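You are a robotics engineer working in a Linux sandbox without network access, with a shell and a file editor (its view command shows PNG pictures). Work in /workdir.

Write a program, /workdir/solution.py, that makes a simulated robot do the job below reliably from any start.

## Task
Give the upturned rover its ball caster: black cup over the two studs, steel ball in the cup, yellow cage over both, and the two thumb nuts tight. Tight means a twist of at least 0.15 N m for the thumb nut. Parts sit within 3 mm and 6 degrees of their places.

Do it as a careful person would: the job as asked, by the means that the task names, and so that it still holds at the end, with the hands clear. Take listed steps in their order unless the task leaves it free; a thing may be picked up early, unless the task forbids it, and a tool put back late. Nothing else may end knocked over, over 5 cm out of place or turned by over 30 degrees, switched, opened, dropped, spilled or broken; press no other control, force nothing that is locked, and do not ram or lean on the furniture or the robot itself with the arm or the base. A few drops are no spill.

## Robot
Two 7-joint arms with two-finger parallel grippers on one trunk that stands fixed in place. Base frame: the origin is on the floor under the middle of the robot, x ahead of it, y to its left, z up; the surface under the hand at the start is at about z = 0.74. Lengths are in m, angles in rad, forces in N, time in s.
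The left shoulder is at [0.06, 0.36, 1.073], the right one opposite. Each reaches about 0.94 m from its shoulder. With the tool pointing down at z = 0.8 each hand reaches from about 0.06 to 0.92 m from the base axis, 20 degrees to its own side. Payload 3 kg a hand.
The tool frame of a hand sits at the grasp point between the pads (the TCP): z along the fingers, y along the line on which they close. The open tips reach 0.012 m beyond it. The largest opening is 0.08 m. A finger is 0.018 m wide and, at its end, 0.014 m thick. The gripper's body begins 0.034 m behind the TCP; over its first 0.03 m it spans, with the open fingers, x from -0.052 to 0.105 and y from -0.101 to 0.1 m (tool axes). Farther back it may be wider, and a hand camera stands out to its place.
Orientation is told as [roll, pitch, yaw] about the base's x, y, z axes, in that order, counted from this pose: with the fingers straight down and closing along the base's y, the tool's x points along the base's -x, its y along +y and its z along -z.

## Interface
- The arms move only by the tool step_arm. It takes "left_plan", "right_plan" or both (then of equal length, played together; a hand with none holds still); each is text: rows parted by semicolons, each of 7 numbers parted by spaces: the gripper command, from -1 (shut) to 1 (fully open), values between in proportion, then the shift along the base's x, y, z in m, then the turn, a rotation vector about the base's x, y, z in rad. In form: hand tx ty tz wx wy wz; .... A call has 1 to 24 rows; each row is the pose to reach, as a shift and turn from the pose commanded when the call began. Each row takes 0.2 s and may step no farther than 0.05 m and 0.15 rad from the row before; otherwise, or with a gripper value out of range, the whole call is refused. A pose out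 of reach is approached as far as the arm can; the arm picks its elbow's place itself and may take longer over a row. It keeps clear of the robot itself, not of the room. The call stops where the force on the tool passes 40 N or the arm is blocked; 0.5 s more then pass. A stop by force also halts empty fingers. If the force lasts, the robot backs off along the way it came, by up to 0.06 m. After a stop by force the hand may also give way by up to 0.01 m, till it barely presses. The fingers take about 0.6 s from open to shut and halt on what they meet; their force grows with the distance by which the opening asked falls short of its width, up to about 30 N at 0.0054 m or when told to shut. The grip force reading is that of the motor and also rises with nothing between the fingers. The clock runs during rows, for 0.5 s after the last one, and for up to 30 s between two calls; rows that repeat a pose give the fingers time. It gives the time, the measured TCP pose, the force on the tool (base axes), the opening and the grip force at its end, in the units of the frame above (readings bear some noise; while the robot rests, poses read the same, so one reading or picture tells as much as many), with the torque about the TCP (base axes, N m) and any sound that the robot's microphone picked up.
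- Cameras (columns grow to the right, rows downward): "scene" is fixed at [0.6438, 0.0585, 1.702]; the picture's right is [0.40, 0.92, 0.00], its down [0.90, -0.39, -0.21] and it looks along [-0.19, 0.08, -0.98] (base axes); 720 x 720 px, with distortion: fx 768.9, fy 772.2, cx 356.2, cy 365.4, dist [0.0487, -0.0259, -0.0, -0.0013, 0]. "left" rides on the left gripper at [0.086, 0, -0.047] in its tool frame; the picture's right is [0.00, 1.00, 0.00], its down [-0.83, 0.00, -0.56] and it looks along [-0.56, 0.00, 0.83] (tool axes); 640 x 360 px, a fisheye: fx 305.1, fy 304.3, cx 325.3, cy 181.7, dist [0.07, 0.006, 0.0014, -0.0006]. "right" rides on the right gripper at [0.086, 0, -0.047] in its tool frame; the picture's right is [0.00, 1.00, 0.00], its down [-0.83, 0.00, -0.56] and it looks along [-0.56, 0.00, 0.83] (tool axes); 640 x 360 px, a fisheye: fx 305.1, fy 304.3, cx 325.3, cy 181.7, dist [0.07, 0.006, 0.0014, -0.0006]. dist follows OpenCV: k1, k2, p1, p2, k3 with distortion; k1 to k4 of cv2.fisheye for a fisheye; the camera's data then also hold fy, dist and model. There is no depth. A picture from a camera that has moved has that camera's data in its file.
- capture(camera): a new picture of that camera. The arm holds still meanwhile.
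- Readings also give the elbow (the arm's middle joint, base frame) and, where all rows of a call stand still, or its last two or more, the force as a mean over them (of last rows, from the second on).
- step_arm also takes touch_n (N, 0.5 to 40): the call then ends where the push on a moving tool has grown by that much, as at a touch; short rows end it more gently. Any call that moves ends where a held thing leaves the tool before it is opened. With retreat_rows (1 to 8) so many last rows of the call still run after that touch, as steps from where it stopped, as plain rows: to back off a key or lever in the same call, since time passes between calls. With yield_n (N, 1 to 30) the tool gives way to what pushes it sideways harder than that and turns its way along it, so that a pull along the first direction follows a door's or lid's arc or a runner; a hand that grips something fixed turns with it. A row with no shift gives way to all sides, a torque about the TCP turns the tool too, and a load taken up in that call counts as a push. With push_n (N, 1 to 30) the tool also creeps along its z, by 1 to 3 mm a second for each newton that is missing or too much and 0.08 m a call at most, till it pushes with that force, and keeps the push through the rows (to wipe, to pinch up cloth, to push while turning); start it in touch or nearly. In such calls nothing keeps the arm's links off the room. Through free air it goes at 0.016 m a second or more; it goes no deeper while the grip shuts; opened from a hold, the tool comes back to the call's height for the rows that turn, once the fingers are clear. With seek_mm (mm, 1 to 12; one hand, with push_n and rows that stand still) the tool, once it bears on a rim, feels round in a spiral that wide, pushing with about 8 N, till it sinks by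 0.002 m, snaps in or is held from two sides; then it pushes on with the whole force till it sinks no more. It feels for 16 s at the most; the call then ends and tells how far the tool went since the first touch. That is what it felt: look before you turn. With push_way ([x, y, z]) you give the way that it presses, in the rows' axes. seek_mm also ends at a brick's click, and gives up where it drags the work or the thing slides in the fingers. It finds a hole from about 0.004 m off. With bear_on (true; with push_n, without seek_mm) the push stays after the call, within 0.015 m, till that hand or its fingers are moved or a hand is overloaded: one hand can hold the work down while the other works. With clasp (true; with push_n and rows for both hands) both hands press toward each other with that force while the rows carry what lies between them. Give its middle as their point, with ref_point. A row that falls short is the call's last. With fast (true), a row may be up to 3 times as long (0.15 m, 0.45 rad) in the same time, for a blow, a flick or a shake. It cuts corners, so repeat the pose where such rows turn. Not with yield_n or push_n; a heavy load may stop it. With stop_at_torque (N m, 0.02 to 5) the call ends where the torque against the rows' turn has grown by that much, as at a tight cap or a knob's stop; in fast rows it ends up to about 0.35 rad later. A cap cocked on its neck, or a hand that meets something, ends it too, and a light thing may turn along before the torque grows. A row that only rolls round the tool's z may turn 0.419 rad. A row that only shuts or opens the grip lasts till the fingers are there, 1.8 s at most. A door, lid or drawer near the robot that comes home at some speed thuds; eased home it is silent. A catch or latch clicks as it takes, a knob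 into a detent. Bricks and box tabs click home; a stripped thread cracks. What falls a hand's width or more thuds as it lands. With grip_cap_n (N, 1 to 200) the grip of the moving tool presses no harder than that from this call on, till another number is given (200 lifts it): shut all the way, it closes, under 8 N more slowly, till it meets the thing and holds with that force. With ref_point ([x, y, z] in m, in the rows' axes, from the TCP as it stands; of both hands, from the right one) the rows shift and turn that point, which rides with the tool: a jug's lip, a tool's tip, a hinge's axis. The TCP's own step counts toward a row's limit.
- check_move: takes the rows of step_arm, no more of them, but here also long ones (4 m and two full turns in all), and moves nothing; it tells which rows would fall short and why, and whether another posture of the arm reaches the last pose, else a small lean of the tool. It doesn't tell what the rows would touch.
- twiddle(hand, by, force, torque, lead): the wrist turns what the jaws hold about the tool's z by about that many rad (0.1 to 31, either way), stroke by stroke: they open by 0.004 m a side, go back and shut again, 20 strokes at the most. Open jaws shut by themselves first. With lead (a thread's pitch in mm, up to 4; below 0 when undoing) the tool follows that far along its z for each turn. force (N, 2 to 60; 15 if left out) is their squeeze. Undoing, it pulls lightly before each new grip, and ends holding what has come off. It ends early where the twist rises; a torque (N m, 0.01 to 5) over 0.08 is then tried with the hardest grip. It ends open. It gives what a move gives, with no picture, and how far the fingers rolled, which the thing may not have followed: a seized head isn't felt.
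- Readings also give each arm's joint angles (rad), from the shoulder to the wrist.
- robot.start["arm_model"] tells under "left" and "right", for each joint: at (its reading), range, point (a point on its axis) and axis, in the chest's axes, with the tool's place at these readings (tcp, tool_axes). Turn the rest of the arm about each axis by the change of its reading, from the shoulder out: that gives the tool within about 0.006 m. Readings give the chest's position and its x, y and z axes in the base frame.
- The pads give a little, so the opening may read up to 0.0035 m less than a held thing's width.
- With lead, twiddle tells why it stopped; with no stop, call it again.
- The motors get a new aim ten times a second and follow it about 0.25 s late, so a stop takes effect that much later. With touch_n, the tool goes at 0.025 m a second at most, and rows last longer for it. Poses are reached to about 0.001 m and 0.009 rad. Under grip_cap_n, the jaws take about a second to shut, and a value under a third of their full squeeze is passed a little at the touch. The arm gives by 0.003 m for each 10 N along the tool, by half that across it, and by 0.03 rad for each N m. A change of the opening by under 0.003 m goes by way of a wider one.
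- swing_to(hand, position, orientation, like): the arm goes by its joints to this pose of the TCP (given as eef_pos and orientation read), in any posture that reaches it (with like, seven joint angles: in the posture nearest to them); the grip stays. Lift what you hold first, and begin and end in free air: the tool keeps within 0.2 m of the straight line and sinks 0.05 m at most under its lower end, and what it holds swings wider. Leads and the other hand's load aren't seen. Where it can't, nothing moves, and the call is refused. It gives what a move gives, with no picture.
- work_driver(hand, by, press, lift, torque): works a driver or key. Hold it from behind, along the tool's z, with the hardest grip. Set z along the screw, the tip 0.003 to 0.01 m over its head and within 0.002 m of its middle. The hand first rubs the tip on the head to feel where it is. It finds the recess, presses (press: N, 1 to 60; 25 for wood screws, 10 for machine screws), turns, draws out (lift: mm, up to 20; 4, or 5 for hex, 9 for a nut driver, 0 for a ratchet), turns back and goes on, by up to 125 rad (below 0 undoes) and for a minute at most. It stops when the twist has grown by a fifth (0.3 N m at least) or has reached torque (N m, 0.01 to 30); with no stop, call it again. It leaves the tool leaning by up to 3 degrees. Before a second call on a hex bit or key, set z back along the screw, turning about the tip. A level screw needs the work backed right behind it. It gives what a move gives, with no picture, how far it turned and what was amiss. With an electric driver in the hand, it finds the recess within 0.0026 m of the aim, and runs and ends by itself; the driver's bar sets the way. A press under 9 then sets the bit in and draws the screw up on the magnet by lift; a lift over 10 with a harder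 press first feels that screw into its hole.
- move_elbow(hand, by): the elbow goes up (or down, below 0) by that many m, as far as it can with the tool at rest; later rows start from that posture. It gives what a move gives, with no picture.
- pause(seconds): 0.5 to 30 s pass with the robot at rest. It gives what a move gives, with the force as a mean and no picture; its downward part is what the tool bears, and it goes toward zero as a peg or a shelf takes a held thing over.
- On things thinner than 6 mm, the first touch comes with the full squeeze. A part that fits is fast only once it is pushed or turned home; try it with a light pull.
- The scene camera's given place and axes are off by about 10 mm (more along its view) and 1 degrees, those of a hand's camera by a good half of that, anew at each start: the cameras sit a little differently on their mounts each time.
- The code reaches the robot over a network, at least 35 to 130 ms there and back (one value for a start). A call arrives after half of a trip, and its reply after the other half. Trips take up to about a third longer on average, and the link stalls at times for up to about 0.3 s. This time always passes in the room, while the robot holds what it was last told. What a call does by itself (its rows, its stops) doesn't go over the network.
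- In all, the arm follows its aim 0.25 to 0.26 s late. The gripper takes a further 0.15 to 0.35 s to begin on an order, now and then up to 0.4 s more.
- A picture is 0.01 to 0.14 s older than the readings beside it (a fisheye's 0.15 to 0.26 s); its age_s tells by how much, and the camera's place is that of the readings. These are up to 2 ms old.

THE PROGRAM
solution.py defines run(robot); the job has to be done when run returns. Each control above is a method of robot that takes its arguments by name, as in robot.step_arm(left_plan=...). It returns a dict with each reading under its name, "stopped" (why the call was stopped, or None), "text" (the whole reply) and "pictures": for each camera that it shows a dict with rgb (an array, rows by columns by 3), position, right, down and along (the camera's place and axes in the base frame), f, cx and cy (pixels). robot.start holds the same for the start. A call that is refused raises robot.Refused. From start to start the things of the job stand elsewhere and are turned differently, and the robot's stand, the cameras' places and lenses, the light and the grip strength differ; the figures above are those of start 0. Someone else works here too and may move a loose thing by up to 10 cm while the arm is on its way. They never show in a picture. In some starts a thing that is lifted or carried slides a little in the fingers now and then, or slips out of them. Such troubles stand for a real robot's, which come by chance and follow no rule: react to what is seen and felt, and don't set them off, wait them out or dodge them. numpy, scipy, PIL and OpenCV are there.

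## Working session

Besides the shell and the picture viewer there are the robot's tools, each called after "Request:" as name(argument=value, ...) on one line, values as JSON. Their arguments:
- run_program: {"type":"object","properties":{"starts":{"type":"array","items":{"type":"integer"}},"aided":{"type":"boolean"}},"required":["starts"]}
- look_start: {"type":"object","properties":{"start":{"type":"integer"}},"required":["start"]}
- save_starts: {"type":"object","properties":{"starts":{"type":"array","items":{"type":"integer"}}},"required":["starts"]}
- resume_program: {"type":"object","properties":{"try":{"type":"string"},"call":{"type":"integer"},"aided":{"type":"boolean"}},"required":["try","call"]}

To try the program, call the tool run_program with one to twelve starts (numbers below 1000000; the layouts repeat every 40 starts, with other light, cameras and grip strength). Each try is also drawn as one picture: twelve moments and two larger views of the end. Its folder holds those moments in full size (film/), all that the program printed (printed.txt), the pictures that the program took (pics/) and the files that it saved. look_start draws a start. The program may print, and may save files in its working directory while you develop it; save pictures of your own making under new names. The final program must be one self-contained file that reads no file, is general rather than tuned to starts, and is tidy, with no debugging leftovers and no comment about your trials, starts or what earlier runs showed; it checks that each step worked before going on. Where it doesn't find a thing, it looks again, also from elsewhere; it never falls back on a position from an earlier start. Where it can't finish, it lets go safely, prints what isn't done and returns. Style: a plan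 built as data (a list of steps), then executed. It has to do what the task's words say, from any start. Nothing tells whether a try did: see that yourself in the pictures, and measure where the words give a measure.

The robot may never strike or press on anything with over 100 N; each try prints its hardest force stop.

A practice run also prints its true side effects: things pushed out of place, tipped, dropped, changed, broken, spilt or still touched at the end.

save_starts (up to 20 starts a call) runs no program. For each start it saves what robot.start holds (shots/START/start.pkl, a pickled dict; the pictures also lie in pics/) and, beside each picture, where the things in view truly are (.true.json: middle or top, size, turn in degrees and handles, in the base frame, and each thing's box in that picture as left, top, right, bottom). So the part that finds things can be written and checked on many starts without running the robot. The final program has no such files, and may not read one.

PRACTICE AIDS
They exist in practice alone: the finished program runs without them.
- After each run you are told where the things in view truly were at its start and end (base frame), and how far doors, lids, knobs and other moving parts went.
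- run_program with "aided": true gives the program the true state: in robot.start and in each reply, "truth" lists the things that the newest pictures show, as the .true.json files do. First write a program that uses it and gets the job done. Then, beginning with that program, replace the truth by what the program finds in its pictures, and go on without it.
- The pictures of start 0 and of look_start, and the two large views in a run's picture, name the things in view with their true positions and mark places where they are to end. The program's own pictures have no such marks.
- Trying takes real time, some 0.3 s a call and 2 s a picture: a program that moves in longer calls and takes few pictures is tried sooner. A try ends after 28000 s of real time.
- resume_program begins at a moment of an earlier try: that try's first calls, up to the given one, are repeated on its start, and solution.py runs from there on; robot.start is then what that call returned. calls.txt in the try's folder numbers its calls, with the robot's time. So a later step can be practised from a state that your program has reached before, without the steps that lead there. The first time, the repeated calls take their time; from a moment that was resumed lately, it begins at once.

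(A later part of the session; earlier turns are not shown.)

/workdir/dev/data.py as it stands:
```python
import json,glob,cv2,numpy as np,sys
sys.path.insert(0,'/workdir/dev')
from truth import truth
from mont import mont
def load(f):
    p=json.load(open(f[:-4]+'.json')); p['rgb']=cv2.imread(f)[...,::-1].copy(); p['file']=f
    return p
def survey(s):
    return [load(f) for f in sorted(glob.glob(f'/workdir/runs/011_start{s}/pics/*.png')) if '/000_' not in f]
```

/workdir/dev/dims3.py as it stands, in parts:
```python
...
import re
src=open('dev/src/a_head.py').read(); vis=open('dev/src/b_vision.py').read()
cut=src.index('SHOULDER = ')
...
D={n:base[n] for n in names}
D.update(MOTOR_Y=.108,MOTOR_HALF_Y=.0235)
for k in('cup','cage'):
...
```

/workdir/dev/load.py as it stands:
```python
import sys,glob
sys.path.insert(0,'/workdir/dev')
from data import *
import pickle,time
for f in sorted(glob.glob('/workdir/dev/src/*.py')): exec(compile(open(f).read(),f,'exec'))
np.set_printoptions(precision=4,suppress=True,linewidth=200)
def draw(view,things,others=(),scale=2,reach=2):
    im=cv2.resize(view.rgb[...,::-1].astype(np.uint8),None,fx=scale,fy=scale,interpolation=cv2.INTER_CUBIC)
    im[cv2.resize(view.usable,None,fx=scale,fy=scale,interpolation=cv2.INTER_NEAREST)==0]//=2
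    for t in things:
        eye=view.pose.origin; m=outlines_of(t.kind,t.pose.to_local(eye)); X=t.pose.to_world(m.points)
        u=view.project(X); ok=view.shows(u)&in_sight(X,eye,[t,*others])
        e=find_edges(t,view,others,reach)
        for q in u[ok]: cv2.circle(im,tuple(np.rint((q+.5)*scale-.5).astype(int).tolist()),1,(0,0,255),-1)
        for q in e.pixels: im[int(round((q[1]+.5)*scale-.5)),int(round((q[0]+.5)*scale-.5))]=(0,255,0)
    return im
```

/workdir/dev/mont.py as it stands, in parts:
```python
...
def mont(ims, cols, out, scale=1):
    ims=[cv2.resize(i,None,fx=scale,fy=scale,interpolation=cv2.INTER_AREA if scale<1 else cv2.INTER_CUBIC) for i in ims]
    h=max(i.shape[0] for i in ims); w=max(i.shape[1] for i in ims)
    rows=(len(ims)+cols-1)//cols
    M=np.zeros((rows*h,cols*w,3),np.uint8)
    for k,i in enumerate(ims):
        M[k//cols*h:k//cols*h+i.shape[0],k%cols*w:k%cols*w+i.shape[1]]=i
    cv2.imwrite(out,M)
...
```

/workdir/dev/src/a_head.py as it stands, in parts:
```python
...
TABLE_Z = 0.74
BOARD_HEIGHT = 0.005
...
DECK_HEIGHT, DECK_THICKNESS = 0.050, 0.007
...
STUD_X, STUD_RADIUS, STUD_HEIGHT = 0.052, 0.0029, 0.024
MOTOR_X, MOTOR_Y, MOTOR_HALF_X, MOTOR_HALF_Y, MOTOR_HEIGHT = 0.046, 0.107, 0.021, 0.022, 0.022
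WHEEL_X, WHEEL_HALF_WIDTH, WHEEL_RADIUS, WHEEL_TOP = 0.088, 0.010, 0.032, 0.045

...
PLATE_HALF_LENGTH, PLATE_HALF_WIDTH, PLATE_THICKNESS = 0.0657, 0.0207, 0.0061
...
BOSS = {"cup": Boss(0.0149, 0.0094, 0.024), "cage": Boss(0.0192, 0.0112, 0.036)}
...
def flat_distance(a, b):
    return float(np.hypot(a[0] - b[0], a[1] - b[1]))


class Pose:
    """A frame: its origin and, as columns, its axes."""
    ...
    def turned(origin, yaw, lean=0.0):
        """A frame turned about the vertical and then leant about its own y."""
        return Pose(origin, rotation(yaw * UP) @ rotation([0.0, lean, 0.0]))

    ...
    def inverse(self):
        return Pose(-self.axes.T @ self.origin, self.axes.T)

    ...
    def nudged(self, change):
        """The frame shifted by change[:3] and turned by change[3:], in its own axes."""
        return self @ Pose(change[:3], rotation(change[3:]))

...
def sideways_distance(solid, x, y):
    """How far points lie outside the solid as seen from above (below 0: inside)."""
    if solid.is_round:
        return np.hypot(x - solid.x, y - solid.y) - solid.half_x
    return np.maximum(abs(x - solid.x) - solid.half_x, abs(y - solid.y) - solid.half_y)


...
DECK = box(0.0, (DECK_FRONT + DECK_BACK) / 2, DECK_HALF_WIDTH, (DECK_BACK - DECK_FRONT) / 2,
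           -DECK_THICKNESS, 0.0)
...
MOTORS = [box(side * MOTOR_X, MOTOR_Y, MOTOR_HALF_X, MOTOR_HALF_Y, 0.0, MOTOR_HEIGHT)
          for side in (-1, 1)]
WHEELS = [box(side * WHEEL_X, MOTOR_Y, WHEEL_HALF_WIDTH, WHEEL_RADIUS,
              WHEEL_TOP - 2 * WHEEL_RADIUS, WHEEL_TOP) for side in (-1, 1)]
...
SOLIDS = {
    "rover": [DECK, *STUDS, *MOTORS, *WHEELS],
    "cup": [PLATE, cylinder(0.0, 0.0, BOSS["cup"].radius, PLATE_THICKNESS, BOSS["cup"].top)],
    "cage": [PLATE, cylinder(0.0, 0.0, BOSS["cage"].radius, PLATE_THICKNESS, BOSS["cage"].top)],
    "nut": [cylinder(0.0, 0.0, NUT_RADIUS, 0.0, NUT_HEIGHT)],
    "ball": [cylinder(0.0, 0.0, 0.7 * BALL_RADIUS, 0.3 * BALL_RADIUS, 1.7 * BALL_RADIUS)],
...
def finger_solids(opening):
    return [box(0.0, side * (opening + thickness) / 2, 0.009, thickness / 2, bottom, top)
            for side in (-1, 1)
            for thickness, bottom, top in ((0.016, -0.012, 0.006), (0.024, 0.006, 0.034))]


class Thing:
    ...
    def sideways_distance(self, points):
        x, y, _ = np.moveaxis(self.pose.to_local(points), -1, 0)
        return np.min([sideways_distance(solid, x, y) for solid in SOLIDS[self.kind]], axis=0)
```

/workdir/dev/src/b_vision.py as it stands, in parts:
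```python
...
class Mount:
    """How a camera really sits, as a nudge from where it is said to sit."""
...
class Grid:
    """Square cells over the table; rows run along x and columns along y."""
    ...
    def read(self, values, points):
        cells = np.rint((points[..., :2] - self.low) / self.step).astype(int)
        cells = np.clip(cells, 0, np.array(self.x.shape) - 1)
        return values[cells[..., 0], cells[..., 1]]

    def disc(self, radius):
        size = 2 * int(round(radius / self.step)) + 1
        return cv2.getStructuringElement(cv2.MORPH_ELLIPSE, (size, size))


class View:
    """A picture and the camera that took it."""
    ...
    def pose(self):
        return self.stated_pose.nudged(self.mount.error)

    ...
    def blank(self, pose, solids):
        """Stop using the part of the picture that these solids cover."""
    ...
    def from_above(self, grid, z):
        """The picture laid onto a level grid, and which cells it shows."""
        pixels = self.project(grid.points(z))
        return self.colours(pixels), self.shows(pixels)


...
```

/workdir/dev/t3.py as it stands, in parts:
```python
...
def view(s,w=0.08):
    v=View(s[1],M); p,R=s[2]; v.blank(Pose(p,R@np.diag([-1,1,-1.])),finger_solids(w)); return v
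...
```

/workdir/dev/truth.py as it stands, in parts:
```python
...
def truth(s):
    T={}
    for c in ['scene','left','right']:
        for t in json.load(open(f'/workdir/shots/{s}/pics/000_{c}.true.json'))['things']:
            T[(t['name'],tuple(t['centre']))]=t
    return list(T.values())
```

View /workdir/dev/m1.png

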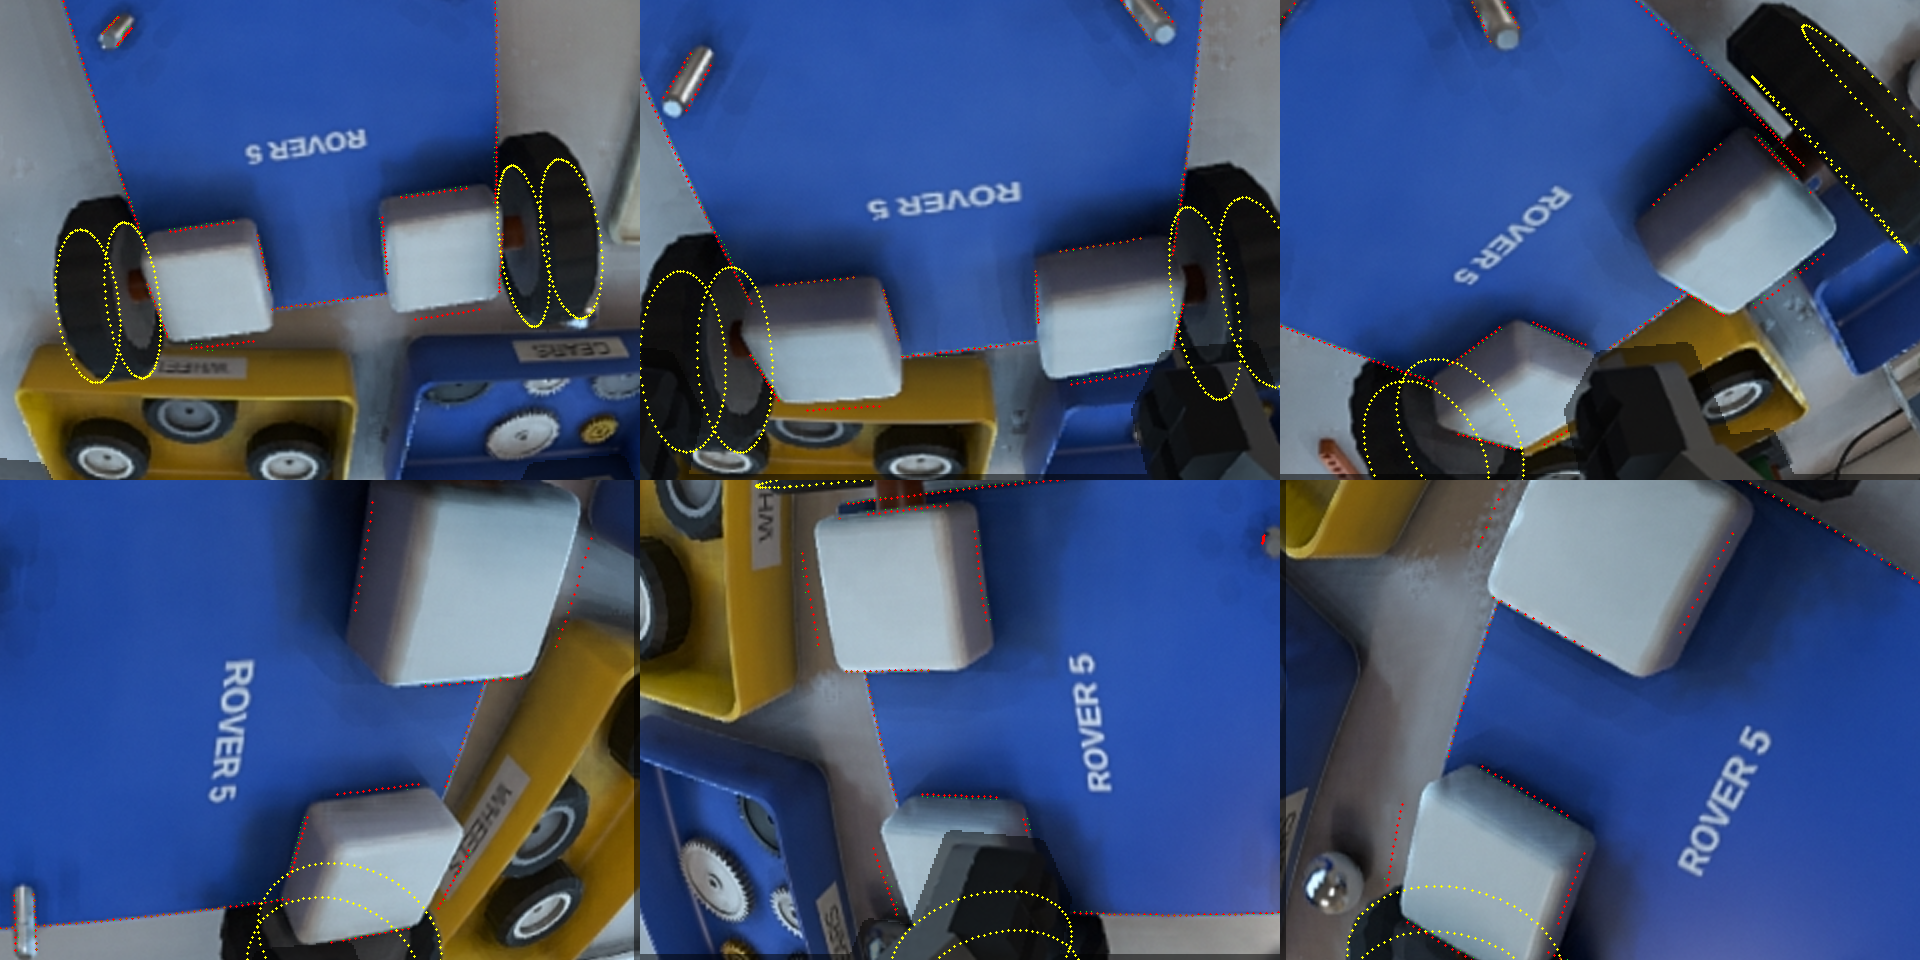

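```bash
cd /workdir; sed -i 's/D.update(MOTOR_Y=.108,MOTOR_HALF_Y=.0235)/D.update(MOTOR_Y=.103,MOTOR_HALF_Y=.0205,MOTOR_HEIGHT=.023)/' dev/dims3.py; python3 dev/dims3.py | tail -7
```

```text
8632 0.49464469994192617 [-0.0018 -0.0086  0.0023 -0.0096  0.0129 -0.0036]
{'DECK_THICKNESS': 6.9, 'DECK_HALF_WIDTH': 71.03, 'DECK_FRONT': -29.73, 'DECK_BACK': 132.19, 'STUD_X': 51.98, 'STUD_RADIUS': 2.93, 'MOTOR_X': 46.0, 'MOTOR_Y': 104.27, 'MOTOR_HALF_X': 20.87, 'MOTOR_HALF_Y': 20.17, 'MOTOR_HEIGHT': 21.47, 'PLATE_HALF_LENGTH': 65.74, 'PLATE_HALF_WIDTH': 20.68, 'PLATE_THICKNESS': 6.18, 'HOLE_RADIUS': 3.59, 'NUT_RADIUS': 12.58, 'NUT_BORE': 3.39, 'NUT_HEIGHT': 12.92, 'cupradius': 14.95, 'cupbore': 9.42, 'cuptop': 24.08, 'cageradius': 19.18, 'cagebore': 11.23, 'cagetop': 36.17}
[[ 0.5512 -0.0001 -1.3902]
 [ 0.6384  0.3493 -1.5723]
 [ 0.5484  0.3494 -1.5707]
 [ 0.4831  0.36   -0.    ]
 [ 0.5245  0.1536  0.    ]]
```

```bash
cd /workdir; python3 - <<'EOF'
p='dev/src/a_head.py'; s=open(p).read()
s=s.replace('0.046, 0.107, 0.021, 0.022, 0.022','0.046, 0.1043, 0.0209, 0.0202, 0.0215')
s=s.replace('0.088, 0.010, 0.032, 0.045','0.088, 0.010, 0.038, 0.045')
open(p,'w').write(s)
EOF
cat > dev/src/c_find.py <<'EOF'
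# ---------------------------------------------------------------- finding things

Sighting = namedtuple("Sighting", "score pose")
Pattern = namedtuple("Pattern", "height step radius period least_score")
PATTERNS = {
    "rover": Pattern(DECK_HEIGHT, 0.004, 0.19, 2 * np.pi, 0.45),
    "cup": Pattern(0.008, 0.0025, 0.09, np.pi, 0.45),
    "cage": Pattern(0.008, 0.0025, 0.09, np.pi, 0.45),
    "nut": Pattern(0.010, 0.0015, 0.03, None, 0.40),
    "ball": Pattern(0.015, 0.0015, 0.03, None, 0.25),
}


def ramp(values, low, high):
    return np.clip((values - low) / (high - low), 0.0, 1.0)


def blurred(image, grid, width):
    return cv2.GaussianBlur(image, (0, 0), width / grid.step)


def shades(view, grid, z):
    """The view from above as logarithms, 0 for the colour of the bare table."""
    colours, shown = view.from_above(grid, z)
    pixels = np.log(view.rgb[::4, ::4].reshape(-1, 3) + 12.0)
    plain = pixels[np.ptp(pixels, axis=1) < 0.3]
    brightness = plain.mean(axis=1)
    table = np.median(plain[brightness >= np.median(brightness)], axis=0)
    return np.log(colours + 12.0) - table, shown


def tints(shade):
    """How surely each cell is blue, yellow or dark."""
    red, green, blue = np.moveaxis(shade, -1, 0)
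    return {"blue": ramp(blue - np.maximum(red, green), 0.15, 0.4),
            "yellow": ramp(np.minimum(red, green) - blue, 0.3, 0.6),
            "dark": ramp(-shade.max(axis=-1), 0.35, 0.75)}


def contrast(shade, grid):
    """The change of shade over 2 mm at each cell."""
    smooth = blurred(shade, grid, 0.0008)
    slopes = np.gradient(smooth, grid.step, axis=(0, 1))
    return 0.002 * np.sqrt((slopes[0] ** 2 + slopes[1] ** 2).mean(axis=-1))


def template(kind, x, y):
    """Weights by tint that add up to about 1 on the thing and to 0 on an even ground."""
    def mean_of(region):
        return region / region.sum()

    def band(solid, inner, outer):
        distance = sideways_distance(solid, x, y)
        return (inner < distance) & (distance < outer)

    if kind == "rover":
        motors, wheels = (np.any([band(solid, -1, -0.002) for solid in solids], axis=0)
                          for solids in (MOTORS, WHEELS))
        deck = band(DECK, -1, -0.002) & ~motors & (y > PLATE_HALF_WIDTH + 0.005)
        around = band(DECK, 0.004, 0.02)
        return {"blue": mean_of(deck) - 0.4 * mean_of(motors) - 0.6 * mean_of(around),
                "dark": 0.25 * (mean_of(wheels) - mean_of(motors))}
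    solid = SOLIDS[kind][0]
    if kind == "nut":
        around = mean_of(band(solid, 0.005, 0.013))
        return {"yellow": mean_of(band(solid, -0.008, -0.001)) - 1.5 * around, "blue": -around}
    inside = band(solid, -1, -0.002) & (np.hypot(x, y) > BOSS[kind].radius)
    ends = abs(x) > PLATE_HALF_LENGTH
    around = band(solid, 0.003, 0.013)
    weights = mean_of(inside) - 0.6 * mean_of(around & ~ends) - 0.4 * mean_of(around & ends)
    return {"dark" if kind == "cup" else "yellow": weights}


def template_scores(kind, shade, shown, grid):
    """For each cell, the best match of the thing's template and the yaw that gives it."""
    pattern = PATTERNS[kind]
    layers = {name: np.where(shown, layer, 0.3).astype(np.float32)
              for name, layer in tints(shade).items()}
    half = int(pattern.radius / grid.step)
    x, y = np.mgrid[-half:half + 1, -half:half + 1] * grid.step
    yaws = np.arange(0.0, pattern.period, np.pi / 40) if pattern.period else np.zeros(1)
    scores = []
    for yaw in yaws:
        weights = template(kind, x * np.cos(yaw) + y * np.sin(yaw),
                           y * np.cos(yaw) - x * np.sin(yaw))
        scores.append(sum(cv2.filter2D(layers[name], -1, kernel.astype(np.float32))
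                          for name, kernel in weights.items()))
    return np.max(scores, axis=0), yaws[np.argmax(scores, axis=0)]


def ball_scores(shade, shown, grid):
    """The ball is a lopsided patch of reflections on a calm, colourless ground."""
    half = int(PATTERNS["ball"].radius / grid.step)
    radius = np.hypot(*np.mgrid[-half:half + 1, -half:half + 1]) * grid.step

    def mean(image, inner, outer):
        ring = ((inner <= radius) & (radius < outer)).astype(np.float32)
        return cv2.filter2D(image.astype(np.float32), -1, ring / ring.sum())

    grey = shade.mean(axis=-1)
    rings = [(0.0, 0.004), (0.004, 0.007), (0.007, 0.010)]
    variance = np.mean([mean(grey ** 2, *ring) - mean(grey, *ring) ** 2 for ring in rings], axis=0)
    busy = ramp(contrast(shade, grid), 0.05, 0.15)
    tint = tints(shade)
    coloured = np.maximum(tint["blue"], tint["yellow"])
    black = ramp(-shade.max(axis=-1), 0.8, 1.1)
    score = (np.sqrt(ramp(variance, 0.0, 0.09)) * mean(busy, 0.0, 0.011)
             - 1.2 * mean(np.maximum.reduce([busy, coloured, black]), 0.017, 0.023)
             - mean(tint["yellow"], 0.0, 0.011))
    return np.where(mean(shown, 0.0, 0.02) > 0.98, score, 0.0), np.zeros_like(score)


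def sightings(kind, view, low, high):
    """Where a thing of this kind seems to stand between two corners of the table, best first."""
    pattern = PATTERNS[kind]
    grid = Grid(low - pattern.radius, high + pattern.radius, pattern.step)
    shade, shown = shades(view, grid, TABLE_Z + pattern.height)
    if kind == "ball":
        scores, yaws = ball_scores(shade, shown, grid)
    else:
        scores, yaws = template_scores(kind, shade, shown, grid)
    scores[(grid.x < low[0]) | (grid.x > high[0]) | (grid.y < low[1]) | (grid.y > high[1])] = 0.0
    z = TABLE_Z + (DECK_HEIGHT if kind == "rover" else BOARD_HEIGHT / 2)
    found = []
    while scores.max() > pattern.least_score and len(found) < 6:
        cell = np.unravel_index(scores.argmax(), scores.shape)
        span = np.hypot(grid.x - grid.x[cell], grid.y - grid.y[cell])
        weights = np.maximum(scores - 0.9 * scores[cell], 0.0) * (span < 0.01)
        centre = [np.average(grid.x, weights=weights), np.average(grid.y, weights=weights), z]
        found.append(Sighting(float(scores[cell]), Pose.turned(centre, yaws[cell])))
        scores[span < 0.75 * pattern.radius] = 0.0
    return found


EOF
cat > dev/t4.py <<'EOF'
from load import *
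NAME={'rover':'upturned rover','cup':'caster cup','cage':'caster cage','nut':'thumb nut','ball':'steel ball'}
def tpos(s,k):
    out=[]
    for t in truth(s%40):
        if t['name']==NAME[k]:
            p=Pose.turned(t['centre'],np.radians(t['yaw']))
            out.append(p.nudged([0,-.056,0,0,0,0]) if k=='rover' else p)
    return out
def views(s):
    out=[]
    for p in survey(s):
        v=View(p,Mount())
        if p['model']=='fisheye':
            cam=Pose([-.086,0,.047],np.array([[0,1,0],[.829,0,.559],[.559,0,-.829]]).T)
            v.blank(v.stated_pose@cam.inverse(),finger_solids(.08))
        out.append(v)
    return out
LOW,HIGH=np.array([.38,-.35]),np.array([1.0,.52])
if __name__=='__main__':
  for k in sys.argv[1:]:
    PATTERNS[k]=PATTERNS[k]._replace(least_score=.1); t0=time.time()
    for s in range(40,52):
        T=tpos(s,k); txt=''
        for v in views(s):
            F=sightings(k,v,LOW,HIGH)
            good=[f for f in F if min(flat_distance(f.pose.origin,t.origin) for t in T)<.035]; bad=[f for f in F if f not in good]
            txt+=' |'+''.join(' %.2f(%2.0f)'%(f.score,1000*min(flat_distance(f.pose.origin,t.origin) for t in T)) for f in good)+(' x%.2f'%bad[0].score+('@%.2f,%.2f'%tuple(bad[0].pose.origin[:2]) if bad[0].score>.3 else '') if bad else '')
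        print(k,s,txt)
    print((time.time()-t0)/60)
EOF
python3 dev/t4.py ball nut
```

```text
ball 40  | 0.38(12) x0.75@0.99,-0.32 | x0.56@1.00,0.35 | x0.55@0.72,0.46 | 0.48( 6) x0.57@0.72,0.47 | 0.47(27) x0.60@0.86,0.45
ball 41  | 0.66( 5) x0.54@0.70,0.21 | 0.75(17) x0.71@0.71,0.20 | 0.69( 9) x0.42@0.76,0.47 | 0.67( 6) x0.67@0.71,0.21 | 0.68(20) x0.78@0.71,0.18
ball 42  | 0.47( 3) x0.56@0.76,0.37 | x0.76@0.69,0.09 | 0.47( 5) x0.58@0.76,0.35 | x0.58@0.77,0.36 | 0.49( 9) x0.57@0.69,0.10
ball 43  | 0.85( 2) x0.63@0.83,0.31 | 0.51( 9) x0.78@0.65,0.05 | 0.71(12) x0.46@0.72,0.32 | 0.75( 3) x0.52@0.78,0.16 | 0.66(27) x0.67@0.43,0.08
ball 44  | 0.71( 5) x0.56@0.65,0.08 | 0.65( 2) x0.50@0.72,-0.30 | 0.55( 3) x0.47@0.66,0.08 | 0.69( 4) x0.68@0.66,0.08 | 0.66(23) x0.60@0.76,0.37
ball 45  | 0.77(15) x0.49@0.78,0.38 | 0.66( 7) x0.66@0.77,-0.29 | 0.67( 3) x0.81@0.68,0.10 | 0.70(11) x0.63@0.69,0.10 | 0.66(12) x0.71@0.70,0.10
ball 46  | x0.53@0.85,0.31 | x0.44@0.82,0.25 | 0.40( 9) x0.42@0.62,0.39 | 0.42( 1) x0.45@0.65,0.26 | 0.53(16) x0.52@1.00,0.39
ball 47  | 0.67( 9) x0.50@0.88,-0.31 | 0.78(10) x0.47@0.81,-0.25 | 0.77( 2) x0.47@0.54,0.18 | 0.77( 5) x0.47@0.88,-0.31 | 0.74(17) x0.58@0.93,0.28
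ball 48  | x0.55@0.76,0.33 | 0.56(13) x0.57@0.75,0.29 | x0.44@0.58,-0.13 | 0.72( 5) x0.58@0.77,0.32 | 0.66(11) x0.53@0.76,0.33
ball 49  | 0.64( 3) x0.34@0.85,0.33 | 0.59(10) x0.46@0.68,-0.13 | 0.47(15) x0.62@0.78,0.07 | 0.62( 5) x0.46@0.97,0.20 | 0.63(16) x0.58@0.98,0.29
ball 50  | 0.70( 2) x0.59@0.87,0.26 | 0.48( 1) x0.46@0.62,-0.15 | 0.58( 2) x0.46@0.88,0.13 | 0.65( 5) x0.55@0.88,0.14 | 0.76(13) x0.64@0.70,0.01
ball 51  | 0.80( 6) x0.52@0.76,0.33 | 0.83(22) x0.72@0.69,0.07 | x0.52@0.69,0.07 | 0.76( 6) x0.51@0.83,0.16 | 0.68(23) x0.58@0.41,0.07
0.2864268223444621
nut 40  | 0.99( 8) 0.99( 9) x0.36@0.56,0.41 | 0.72( 8) x0.52@0.89,-0.13 | 1.00( 3) 0.70( 8) x0.39@0.89,0.03 | 1.00( 8) 0.64( 8) x0.62@0.90,0.03 | 1.00(28) 0.99(28) x0.63@0.91,-0.14
nut 41  | 0.99( 3) x0.35@0.62,0.40 | 0.98( 3) x0.35@0.60,0.29 | 1.00( 7) 0.99( 3) x0.37@0.90,-0.08 | 1.00( 4) 0.96( 6) x0.53@0.94,0.03 | 1.00(20) 1.00(20) x0.65@0.93,0.01
nut 42  | 0.95( 7) 0.94( 6) x0.36@0.61,0.19 | 0.95(18) 0.95(20) x0.43@0.94,-0.24 | x0.37@0.87,-0.07 | 0.98(11) 0.97(10) x0.38@0.91,-0.26 | 0.99(12) 0.97(13) x0.60@0.93,-0.25
nut 43  | 1.00( 6) 1.00( 5) x0.36@0.54,0.15 | 0.99(13) 0.96(10) x0.43@0.91,-0.11 | 1.00(12) x0.36@0.57,0.25 | 1.00( 5) x0.45@0.73,-0.33 | 1.00(28) 0.99(24) x0.36@0.55,0.12
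nut 44  | 1.00( 6) 1.00( 7) x0.53@0.73,-0.29 | 1.00( 6) 1.00( 9) x0.49@0.89,-0.24 | 1.00( 6) 1.00( 9) x0.38@0.88,-0.08 | 1.00( 7) x0.50@0.73,-0.29 | 1.00(22) 1.00(20) x0.63@0.88,-0.21
nut 45  | 1.00( 8) 1.00( 8) x0.39@0.84,-0.33 | 0.99(24) 0.91(27) x0.41@0.93,-0.24 | 1.00(13) x0.36@0.59,0.19 | 1.00( 7) 1.00( 8) x0.41@0.84,-0.33 | 1.00(11) 1.00(12) x0.65@0.93,-0.25
nut 46  | 0.99( 4) x0.36@0.75,0.36 | 0.94(18) 0.93(17) x0.34@0.74,0.27 | x0.34@0.74,0.38 | 0.99( 2) x0.35@0.73,0.25 | 1.00(26) 1.00(18) x0.36@0.72,0.35
nut 47  | 1.00( 2) 0.99( 2) x0.36@0.63,0.26 | 1.00( 9) 1.00( 9) x0.36@0.87,-0.11 | 1.00( 9) 1.00(10) x0.35@0.87,-0.11 | 1.00( 1) 1.00( 2) x0.40@0.89,-0.21 | 1.00(17) 1.00(17) x0.66@0.98,-0.04
nut 48  | 0.99( 7) x0.38@0.77,-0.31 | 0.99(21) 0.67(21) x0.37@0.87,-0.30 | 1.00(16) 0.98(15) x0.36@0.60,0.13 | 0.99( 8) 0.99( 8) x0.46@0.88,-0.21 | 0.99( 8) 0.98(13) x0.63@0.92,-0.10
nut 49  | 1.00(10) 0.37(15) x0.36@0.68,0.26 | 0.99( 4) x0.36@0.71,0.14 | 0.99( 4) 0.81(10) x0.36@0.71,0.15 | 1.00(11) 1.00(10) x0.41@0.88,-0.33 | 0.99(16) 0.98(14) x0.36@0.70,0.13
nut 50  | 0.98( 2) 0.98( 5) x0.37@0.88,-0.23 | 1.00( 2) 1.00( 3) x0.37@0.88,-0.17 | 1.00( 6) 1.00( 4) x0.36@0.59,0.10 | 1.00( 2) 0.99( 3) x0.36@0.60,0.21 | 1.00(15) 0.99(12) x0.59@0.94,-0.18
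nut 51  | 1.00( 5) x0.43@0.79,-0.34 | 0.98(12) 0.95( 8) x0.48@0.94,-0.29 | 1.00( 8) x0.36@0.63,0.11 | 1.00( 5) 1.00( 2) x0.42@0.79,-0.34 | 1.00(26) 1.00(22) x0.37@0.60,0.08
0.14684520562489828
```

```bash
cd /workdir; cat > dev/t5.py <<'EOF'
from t4 import *
PATTERNS['ball']=PATTERNS['ball']._replace(least_score=.15)
data=[]
def add(s,vs):
    T=tpos(s,'ball')[0]
    for v in vs:
        for f in sightings('ball',v,LOW,HIGH):
            g=Grid.around(f.pose.origin,.04,.001); sh,ok=shades(v,g,.755)
            data.append((s,flat_distance(f.pose.origin,T.origin)<.032 and f is not None,f.score,sh[:80,:80],v.from_above(g,.755)[0][:80,:80],v.lens['model'],f.pose.origin))
for s in range(40,52): add(s,views(s))
pickle.dump(data,open('dev/ball.pkl','wb'))
bad=sorted([d for d in data if not d[1]],key=lambda d:-d[2])
mont([d[4][...,::-1].astype(np.uint8) for d in bad[:120]],15,'dev/m1.png',1.5)
EOF
python3 dev/t5.py
```

```text
(no output)
```

View /workdir/dev/m1.png

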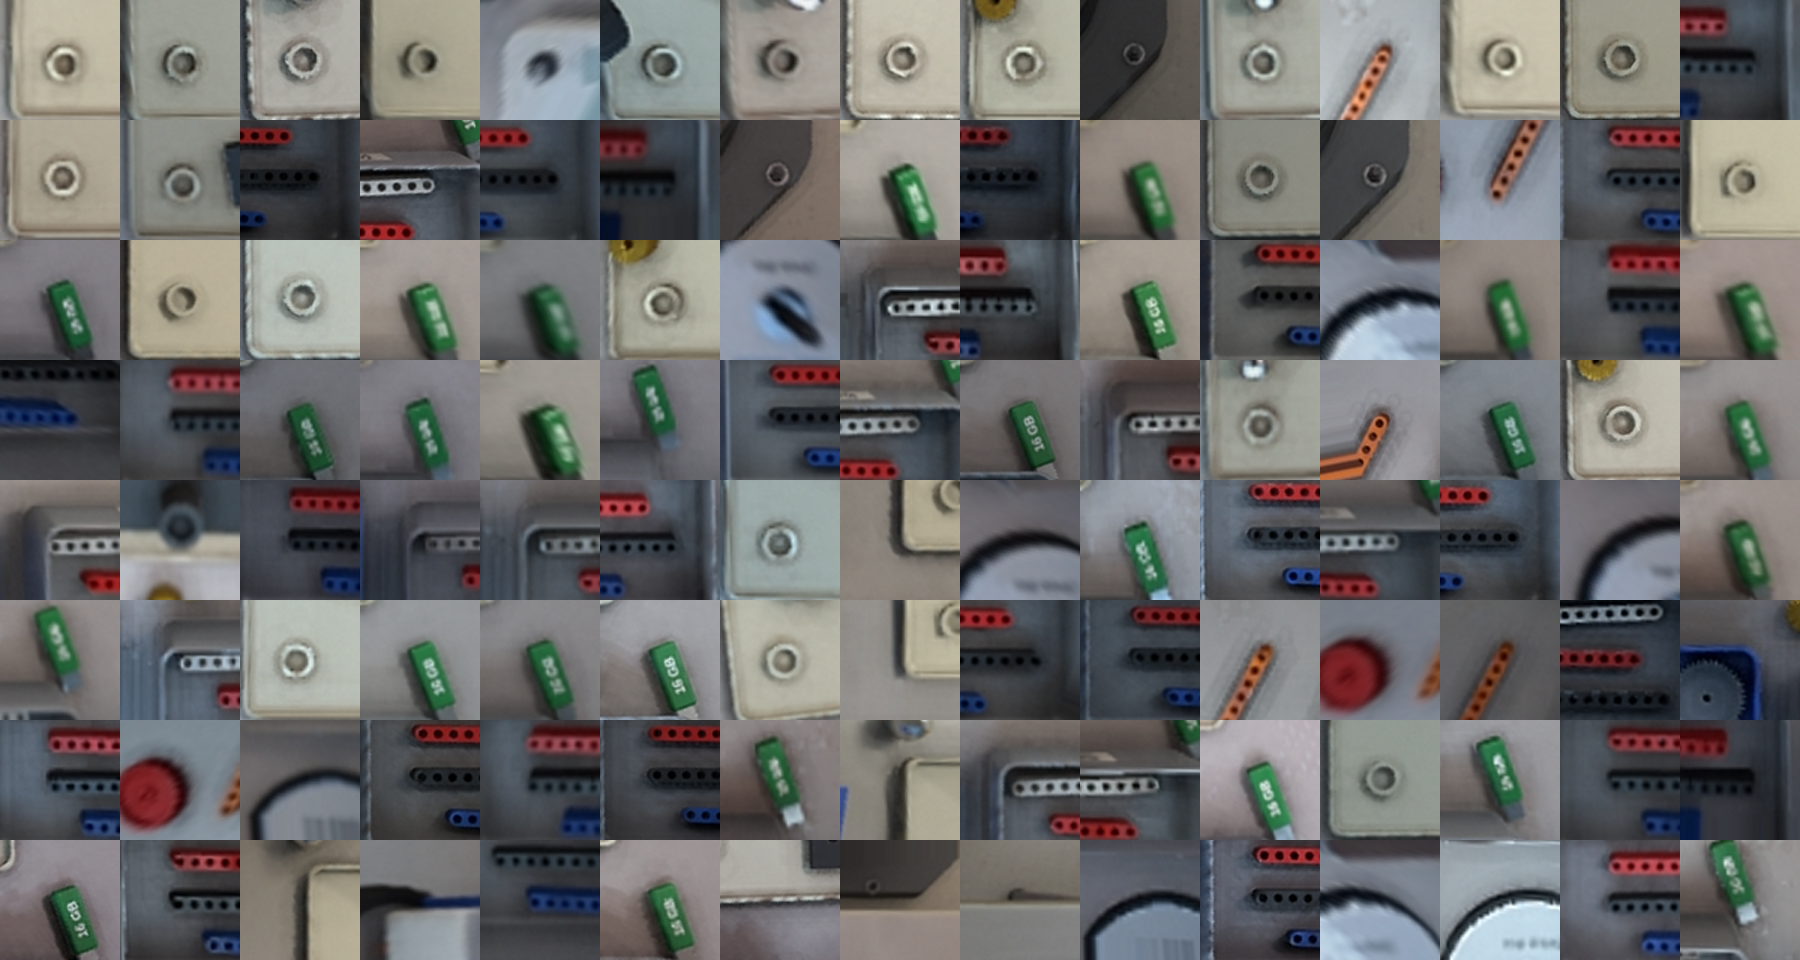

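```bash
cd /workdir; python3 - <<'EOF'
p='dev/src/c_find.py'; s=open(p).read()
a=s.index('def ball_scores'); b=s.index('def sightings')
s=s[:a]+'''def ball_scores(shade, shown, grid):
    """The ball is a small, cool glint among reflections, on a calm and light ground."""
    half = int(PATTERNS["ball"].radius / grid.step)
    radius = np.hypot(*np.mgrid[-half:half + 1, -half:half + 1]) * grid.step

    def mean(image, inner, outer):
        ring = ((inner <= radius) & (radius < outer)).astype(np.float32)
        return cv2.filter2D(image.astype(np.float32), -1, ring / ring.sum())

    red, green, blue = np.moveaxis(shade, -1, 0)
    busy = ramp(contrast(shade, grid), 0.05, 0.15)
    painted = ramp(np.maximum(abs(red - green), red - blue), 0.2, 0.4)
    cool = blurred(blue + 0.7 * (blue - red), grid, 0.0015)
    ground = cv2.medianBlur(np.uint8(100 + 50 * cool.clip(-2, 3)), 2 * half + 1) / 50.0 - 2
    glint = cv2.dilate(cool, grid.disc(0.009)) - ground
    score = (ramp(glint, 0.15, 0.65) * mean(busy, 0.0, 0.011)
             - 1.5 * mean(np.maximum(busy, painted), 0.017, 0.022)
             - 1.5 * mean(painted, 0.0, 0.011) - ramp(-ground, 0.55, 1.0))
    return np.where(mean(shown, 0.0, 0.02) > 0.98, score, 0.0), np.zeros_like(score)


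'''+s[b:]
s=s.replace('"nut": Pattern(0.010, 0.0015, 0.03, None, 0.40)','"nut": Pattern(0.010, 0.0015, 0.03, None, 0.65)')
open(p,'w').write(s)
EOF
python3 dev/t4.py ball; python3 dev/t5.py
```

```text
ball 40  | 0.52(10) x0.20 | 0.58( 6) x0.15 | 0.25(13) x0.19 | 0.65( 8) x0.20 | 0.66(28) x0.12
ball 41  | 0.57( 5) x0.30@0.73,-0.24 | 0.51(16) x0.22 | 0.53( 9) x0.28 | 0.46( 4) x0.22 | 0.40(21) x0.16
ball 42  | 0.54( 4) x0.10 | x0.22 | 0.64( 8) x0.11 | 0.35(12) x0.26 | 0.53(12) x0.15
ball 43  | 0.82( 1) x0.21 | 0.44(10) x0.19 | 0.61(12) x0.43@0.57,-0.22 | 0.66( 2) x0.50@0.77,0.30 | 0.57(28) x0.15
ball 44  | 0.70( 5) x0.35@0.77,0.22 | 0.59( 2) x0.32@0.47,0.01 | 0.50( 3) x0.17 | 0.64( 4) x0.19 | 0.52(24) x0.39@0.76,0.37
ball 45  | 0.53(16) x0.30 | 0.40( 6) x0.15 | 0.36( 3) x0.36@0.64,-0.10 | 0.57(10) x0.45@0.83,0.21 | 0.42(13) x0.26
ball 46  | x0.38@0.61,-0.23 | 0.15(19) | 0.47( 8) x0.35@0.61,-0.32 | 0.51( 2) x0.34@0.75,-0.06 | 0.40(16) x0.15
ball 47  | 0.72( 9) x0.30@0.83,-0.19 | 0.78( 9) x0.19 | 0.74( 2) x0.29 | 0.73( 6) x0.33@0.81,0.01 | 0.67(17) x0.31@0.81,0.01
ball 48  | x0.21 | 0.41(13) x0.17 | 0.45( 8) x0.20 | 0.62( 4) x0.16 | 0.67(10) x0.21
ball 49  | 0.61( 5) x0.37@0.55,-0.17 | 0.51(10) x0.24 | 0.45(15) x0.12 | 0.65( 5) x0.13 | 0.59(16) x0.29
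ball 50  | 0.72( 1) x0.18 | 0.60( 1) x0.35@0.83,0.25 | 0.76( 2) x0.22 | 0.66( 3) x0.18 | 0.69(14) x0.20
ball 51  | 0.80( 6) x0.22 | 0.79(21) x0.13 | x0.14 | 0.75( 6) x0.26 | 0.63(23) x0.27
0.14805069367090862
```

```bash
cd /workdir; (python3 dev/t4.py rover > dev/o1.txt &  python3 dev/t4.py cup cage > dev/o2.txt; wait); cat dev/o1.txt dev/o2.txt
```

```text
rover 40  | 0.90( 4) x0.48@0.76,0.29 | 1.05( 5) x0.58@0.81,0.27 | 1.12( 5) x0.51@0.79,0.15 | 1.08( 7) x0.53@0.78,0.07 | 1.12(28) x0.52@0.81,0.06
rover 41  | 0.82( 6) x0.42@0.81,0.30 | 1.02( 2) x0.61@0.85,0.29 | 0.89( 7) x0.46@0.85,0.16 | 0.98( 6) x0.55@0.82,0.16 | 1.12(24) x0.53@0.78,0.10
rover 42  | 0.93( 5) x0.34@0.69,-0.16 | 1.06( 7) x0.40@0.79,-0.10 | 1.07( 5) x0.57@0.82,-0.05 | 0.99( 3) x0.48@0.82,0.17 | 1.12(10) x0.54@0.93,0.03
rover 43  | 1.10( 8) x0.36@0.68,-0.16 | 1.10( 8) x0.49@0.66,-0.25 | 1.02(11) x0.45@0.80,0.02 | 1.10( 6) x0.48@0.87,0.13 | 1.08(20) x0.47@0.84,-0.04
rover 44  | 1.04(27) x0.64@0.55,0.05 | 1.10( 7) x0.44@0.80,0.07 | 1.09( 8) x0.51@0.76,0.05 | 0.92( 6) x0.52@0.86,0.09 | 1.12(20) x0.50@0.72,0.05
rover 45  | x0.69@0.77,-0.16 | 1.08( 3) x0.49@0.52,-0.15 | 0.94( 3) x0.53@0.73,0.02 | 0.92(14) x0.52@0.90,0.06 | 1.11(10) x0.52@0.93,0.15
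rover 46  | x0.57@0.79,-0.17 | x0.65@0.81,-0.08 | 0.63( 8) x0.38@0.88,-0.00 | x0.51@0.77,-0.16 | 1.02(10) x0.56@0.95,0.03
rover 47  | 0.70( 8) x0.28 | 0.69(21) x0.27 | 0.94(10) x0.36@0.90,0.06 | 1.00( 3) x0.48@0.95,0.02 | 1.11(18) x0.55@0.97,0.00
rover 48  | x0.75@0.72,-0.12 | 1.09(13) x0.49@0.52,-0.25 | 0.93(12) x0.49@0.83,-0.10 | 0.88(14) x0.47@0.87,0.15 | 1.12(15) x0.52@0.92,0.01
rover 49  | 0.97(25) x0.66@0.65,-0.08 | 0.94( 5) x0.38@0.65,-0.05 | 0.52(14) x0.44@0.64,-0.05 | 0.98( 6) x0.57@0.64,-0.07 | 1.06(15) x0.54@0.93,-0.08
rover 50  | x0.67@0.69,-0.16 | 1.05( 4) x0.52@0.55,-0.20 | 0.78(14) x0.51@0.55,-0.21 | 0.88( 2) x0.41@0.90,-0.02 | 1.11(16) x0.51@0.94,0.06
rover 51  | 0.75(16) x0.34@0.67,-0.04 | 1.08( 8) x0.36@0.77,-0.03 | 0.84(15) x0.48@0.74,0.00 | 0.98( 2) x0.48@0.90,0.03 | 1.08(30) x0.49@0.79,-0.05
0.8009877959887187
cup 40  | 1.00( 9) x0.59@0.70,-0.14 | 0.53(10) x0.61@0.67,-0.05 | 1.00( 6) x0.68@0.70,-0.09 | 0.98( 9) x0.61@0.84,0.50 | 1.00(26) x0.52@0.81,0.07
cup 41  | 0.75( 5) x0.68@0.72,-0.27 | 0.60( 1) x0.73@0.71,-0.18 | 0.93( 7) x0.68@0.56,-0.09 | 1.00( 2) x0.59@0.49,-0.11 | 1.00(19) x0.58@0.67,-0.21
cup 42  | 1.00( 6) x0.66@0.69,-0.25 | 0.99(14) x0.72@0.68,-0.16 | 0.95(11) x0.63@0.74,-0.01 | 1.00(11) x0.55@0.69,-0.22 | 0.99(13) x0.65@0.66,-0.18
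cup 43  | 0.98( 5) x0.65@0.73,-0.20 | 1.00( 9) x0.68@0.44,-0.16 | 1.00(10) x0.69@0.55,-0.21 | 1.00( 5) x0.79@0.52,-0.23 | 0.99(26) x0.50@0.79,0.25
cup 44  | 0.81( 7) x0.83@0.67,-0.07 | 1.00( 6) x0.73@0.46,-0.02 | 0.98( 7) x0.57@0.67,-0.02 | 1.00( 6) x0.59@0.64,-0.05 | 0.97(23) x0.54@0.48,-0.03
cup 45  | 0.63( 9) x0.55@0.64,-0.16 | 1.00(21) x0.65@0.79,-0.17 | 0.97(11) x0.52@0.63,-0.29 | 0.98( 7) x0.51@0.49,-0.34 | 1.00(11) x0.53@0.88,0.36
cup 46  | 0.77( 8) x0.66@0.74,-0.08 | 0.90(21) x0.60@0.74,-0.03 | x0.55@0.41,-0.35 | 0.50( 8) x0.65@0.73,-0.07 | 1.00(25) x0.59@0.72,-0.08
cup 47  | 0.90( 2) x0.69@0.82,-0.23 | 0.50( 8) x0.68@0.79,-0.12 | 0.92( 8) x0.79@0.83,0.04 | 0.98( 1) x0.60@0.80,-0.19 | 0.99(16) x0.62@0.84,0.03
cup 48  | 1.00( 6) x0.57@0.88,0.27 | 0.99(19) x0.57@0.64,-0.31 | 1.00(16) x0.59@0.67,0.51 | 1.00( 5) x0.57@0.48,-0.34 | 0.99( 9) x0.56@0.66,-0.27
cup 49  | x0.64@0.38,-0.20 | 0.91( 4) x0.55@0.68,-0.19 | 0.34( 8) x0.67@0.80,-0.06 | 0.96( 9) x0.72@0.64,-0.25 | 1.00(14) x0.54@0.77,0.51
cup 50  | 0.89( 3) x0.68@0.89,0.21 | 1.00( 3) x0.62@0.65,-0.30 | 0.95( 2) x0.57@0.66,0.48 | 1.00( 3) x0.57@0.88,0.21 | 0.99( 9) x0.51@0.81,-0.24
cup 51  | 0.75( 2) x0.61@0.81,-0.25 | 0.96(14) x0.64@0.64,-0.00 | 0.93( 8) x0.56@0.64,-0.05 | 1.00( 3) x0.63@0.94,0.22 | 0.99(23) x0.53@0.87,0.30
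0.4346477746963501
cage 40  | 1.00( 9) x0.54@0.81,-0.13 | 0.46( 9) x0.48@0.89,-0.11 | 1.00( 4) x0.52@0.89,-0.07 | 0.83( 7) x0.50@0.79,-0.11 | 1.00(27) x0.57@0.91,-0.08
cage 41  | 0.97( 3) x0.41@0.83,-0.12 | 0.48( 1) x0.46@0.86,-0.12 | 0.93( 4) x0.42@0.87,-0.01 | 1.00( 4) x0.47@0.90,0.03 | 1.00(19) x0.52@0.92,-0.04
cage 42  | 0.98( 6) x0.68@0.89,-0.26 | 1.00(13) x0.47@0.93,-0.19 | 0.99(10) x0.46@0.86,-0.11 | 1.00(11) x0.53@0.87,-0.25 | 1.00(11) x0.60@0.87,-0.24
cage 43  | 1.00( 4) x0.65@0.85,-0.31 | 0.99(10) x0.62@0.91,-0.24 | 1.00(11) x0.38@0.56,0.12 | 0.99( 5) x0.64@0.84,-0.30 | 0.99(27) x0.54@0.78,-0.19
cage 44  | 0.99( 6) x0.66@0.85,-0.27 | 0.97( 6) x0.63@0.89,-0.18 | 0.97( 6) x0.46@0.82,-0.08 | 0.99( 7) x0.63@0.83,-0.26 | 1.00(21) x0.58@0.87,-0.16
cage 45  | 0.98( 9) x0.64@0.92,-0.28 | 1.00(18) x0.53@0.93,-0.18 | 0.99( 9) x0.47@0.56,0.30 | 1.00( 7) x0.54@0.88,-0.27 | 0.99(10) x0.58@0.88,-0.24
cage 46  | 0.91( 5) x0.46@0.74,0.24 | 0.80(18) x0.58@0.75,0.26 | 0.47(15) x0.38@0.80,0.37 | 0.96( 4) x0.51@0.74,0.23 | 0.98(21) x0.50@0.72,0.23
cage 47  | 0.95( 2) x0.61@0.91,-0.21 | 0.56( 9) x0.48@0.92,-0.14 | 0.94( 7) x0.47@0.87,-0.08 | 1.00( 1) x0.39@0.63,0.24 | 1.00(17) x0.57@0.98,-0.16
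cage 48  | 0.98( 7) x0.68@0.89,-0.30 | 1.00(18) x0.51@0.93,-0.25 | 0.99(16) x0.39@0.59,0.11 | 1.00( 6) x0.66@0.88,-0.29 | 1.00( 9) x0.56@0.87,-0.11
cage 49  | 0.89( 9) x0.57@0.95,-0.29 | 0.96( 2) x0.45@0.92,-0.22 | 0.90( 4) x0.38@0.66,0.13 | 0.98(10) x0.45@0.93,-0.28 | 0.99(15) x0.61@0.97,-0.30
cage 50  | 0.98( 2) x0.66@0.95,-0.33 | 0.99( 3) x0.45@0.87,-0.17 | 0.98( 1) x0.38@0.60,0.08 | 1.00( 4) x0.54@0.92,-0.29 | 1.00( 7) x0.57@0.87,-0.22
cage 51  | 0.95( 3) x0.67@0.91,-0.33 | 0.94(14) x0.51@0.57,0.13 | 0.96( 8) x0.47@0.57,0.12 | 1.00( 4) x0.65@0.90,-0.31 | 0.97(24) x0.50@0.82,-0.24
0.3744130293528239
```

```bash
cd /workdir; cat > dev/t6.py <<'EOF'
from t4 import *
ims=[]
for s in range(40,52):
    v=views(s)[-1]; g=Grid([.3,-.55],[1.1,.7],.002)
    sh,ok=shades(v,g,.74); col=np.clip(np.exp(sh)*140,0,255)*ok[...,None]
    im=col[...,::-1].astype(np.uint8).copy(); cv2.putText(im,str(s),(5,20),0,.7,(0,255,0),2)
    ims.append(im)
mont(ims,3,'dev/m1.png',1)
EOF
python3 dev/t6.py
```

```text
(no output)
```

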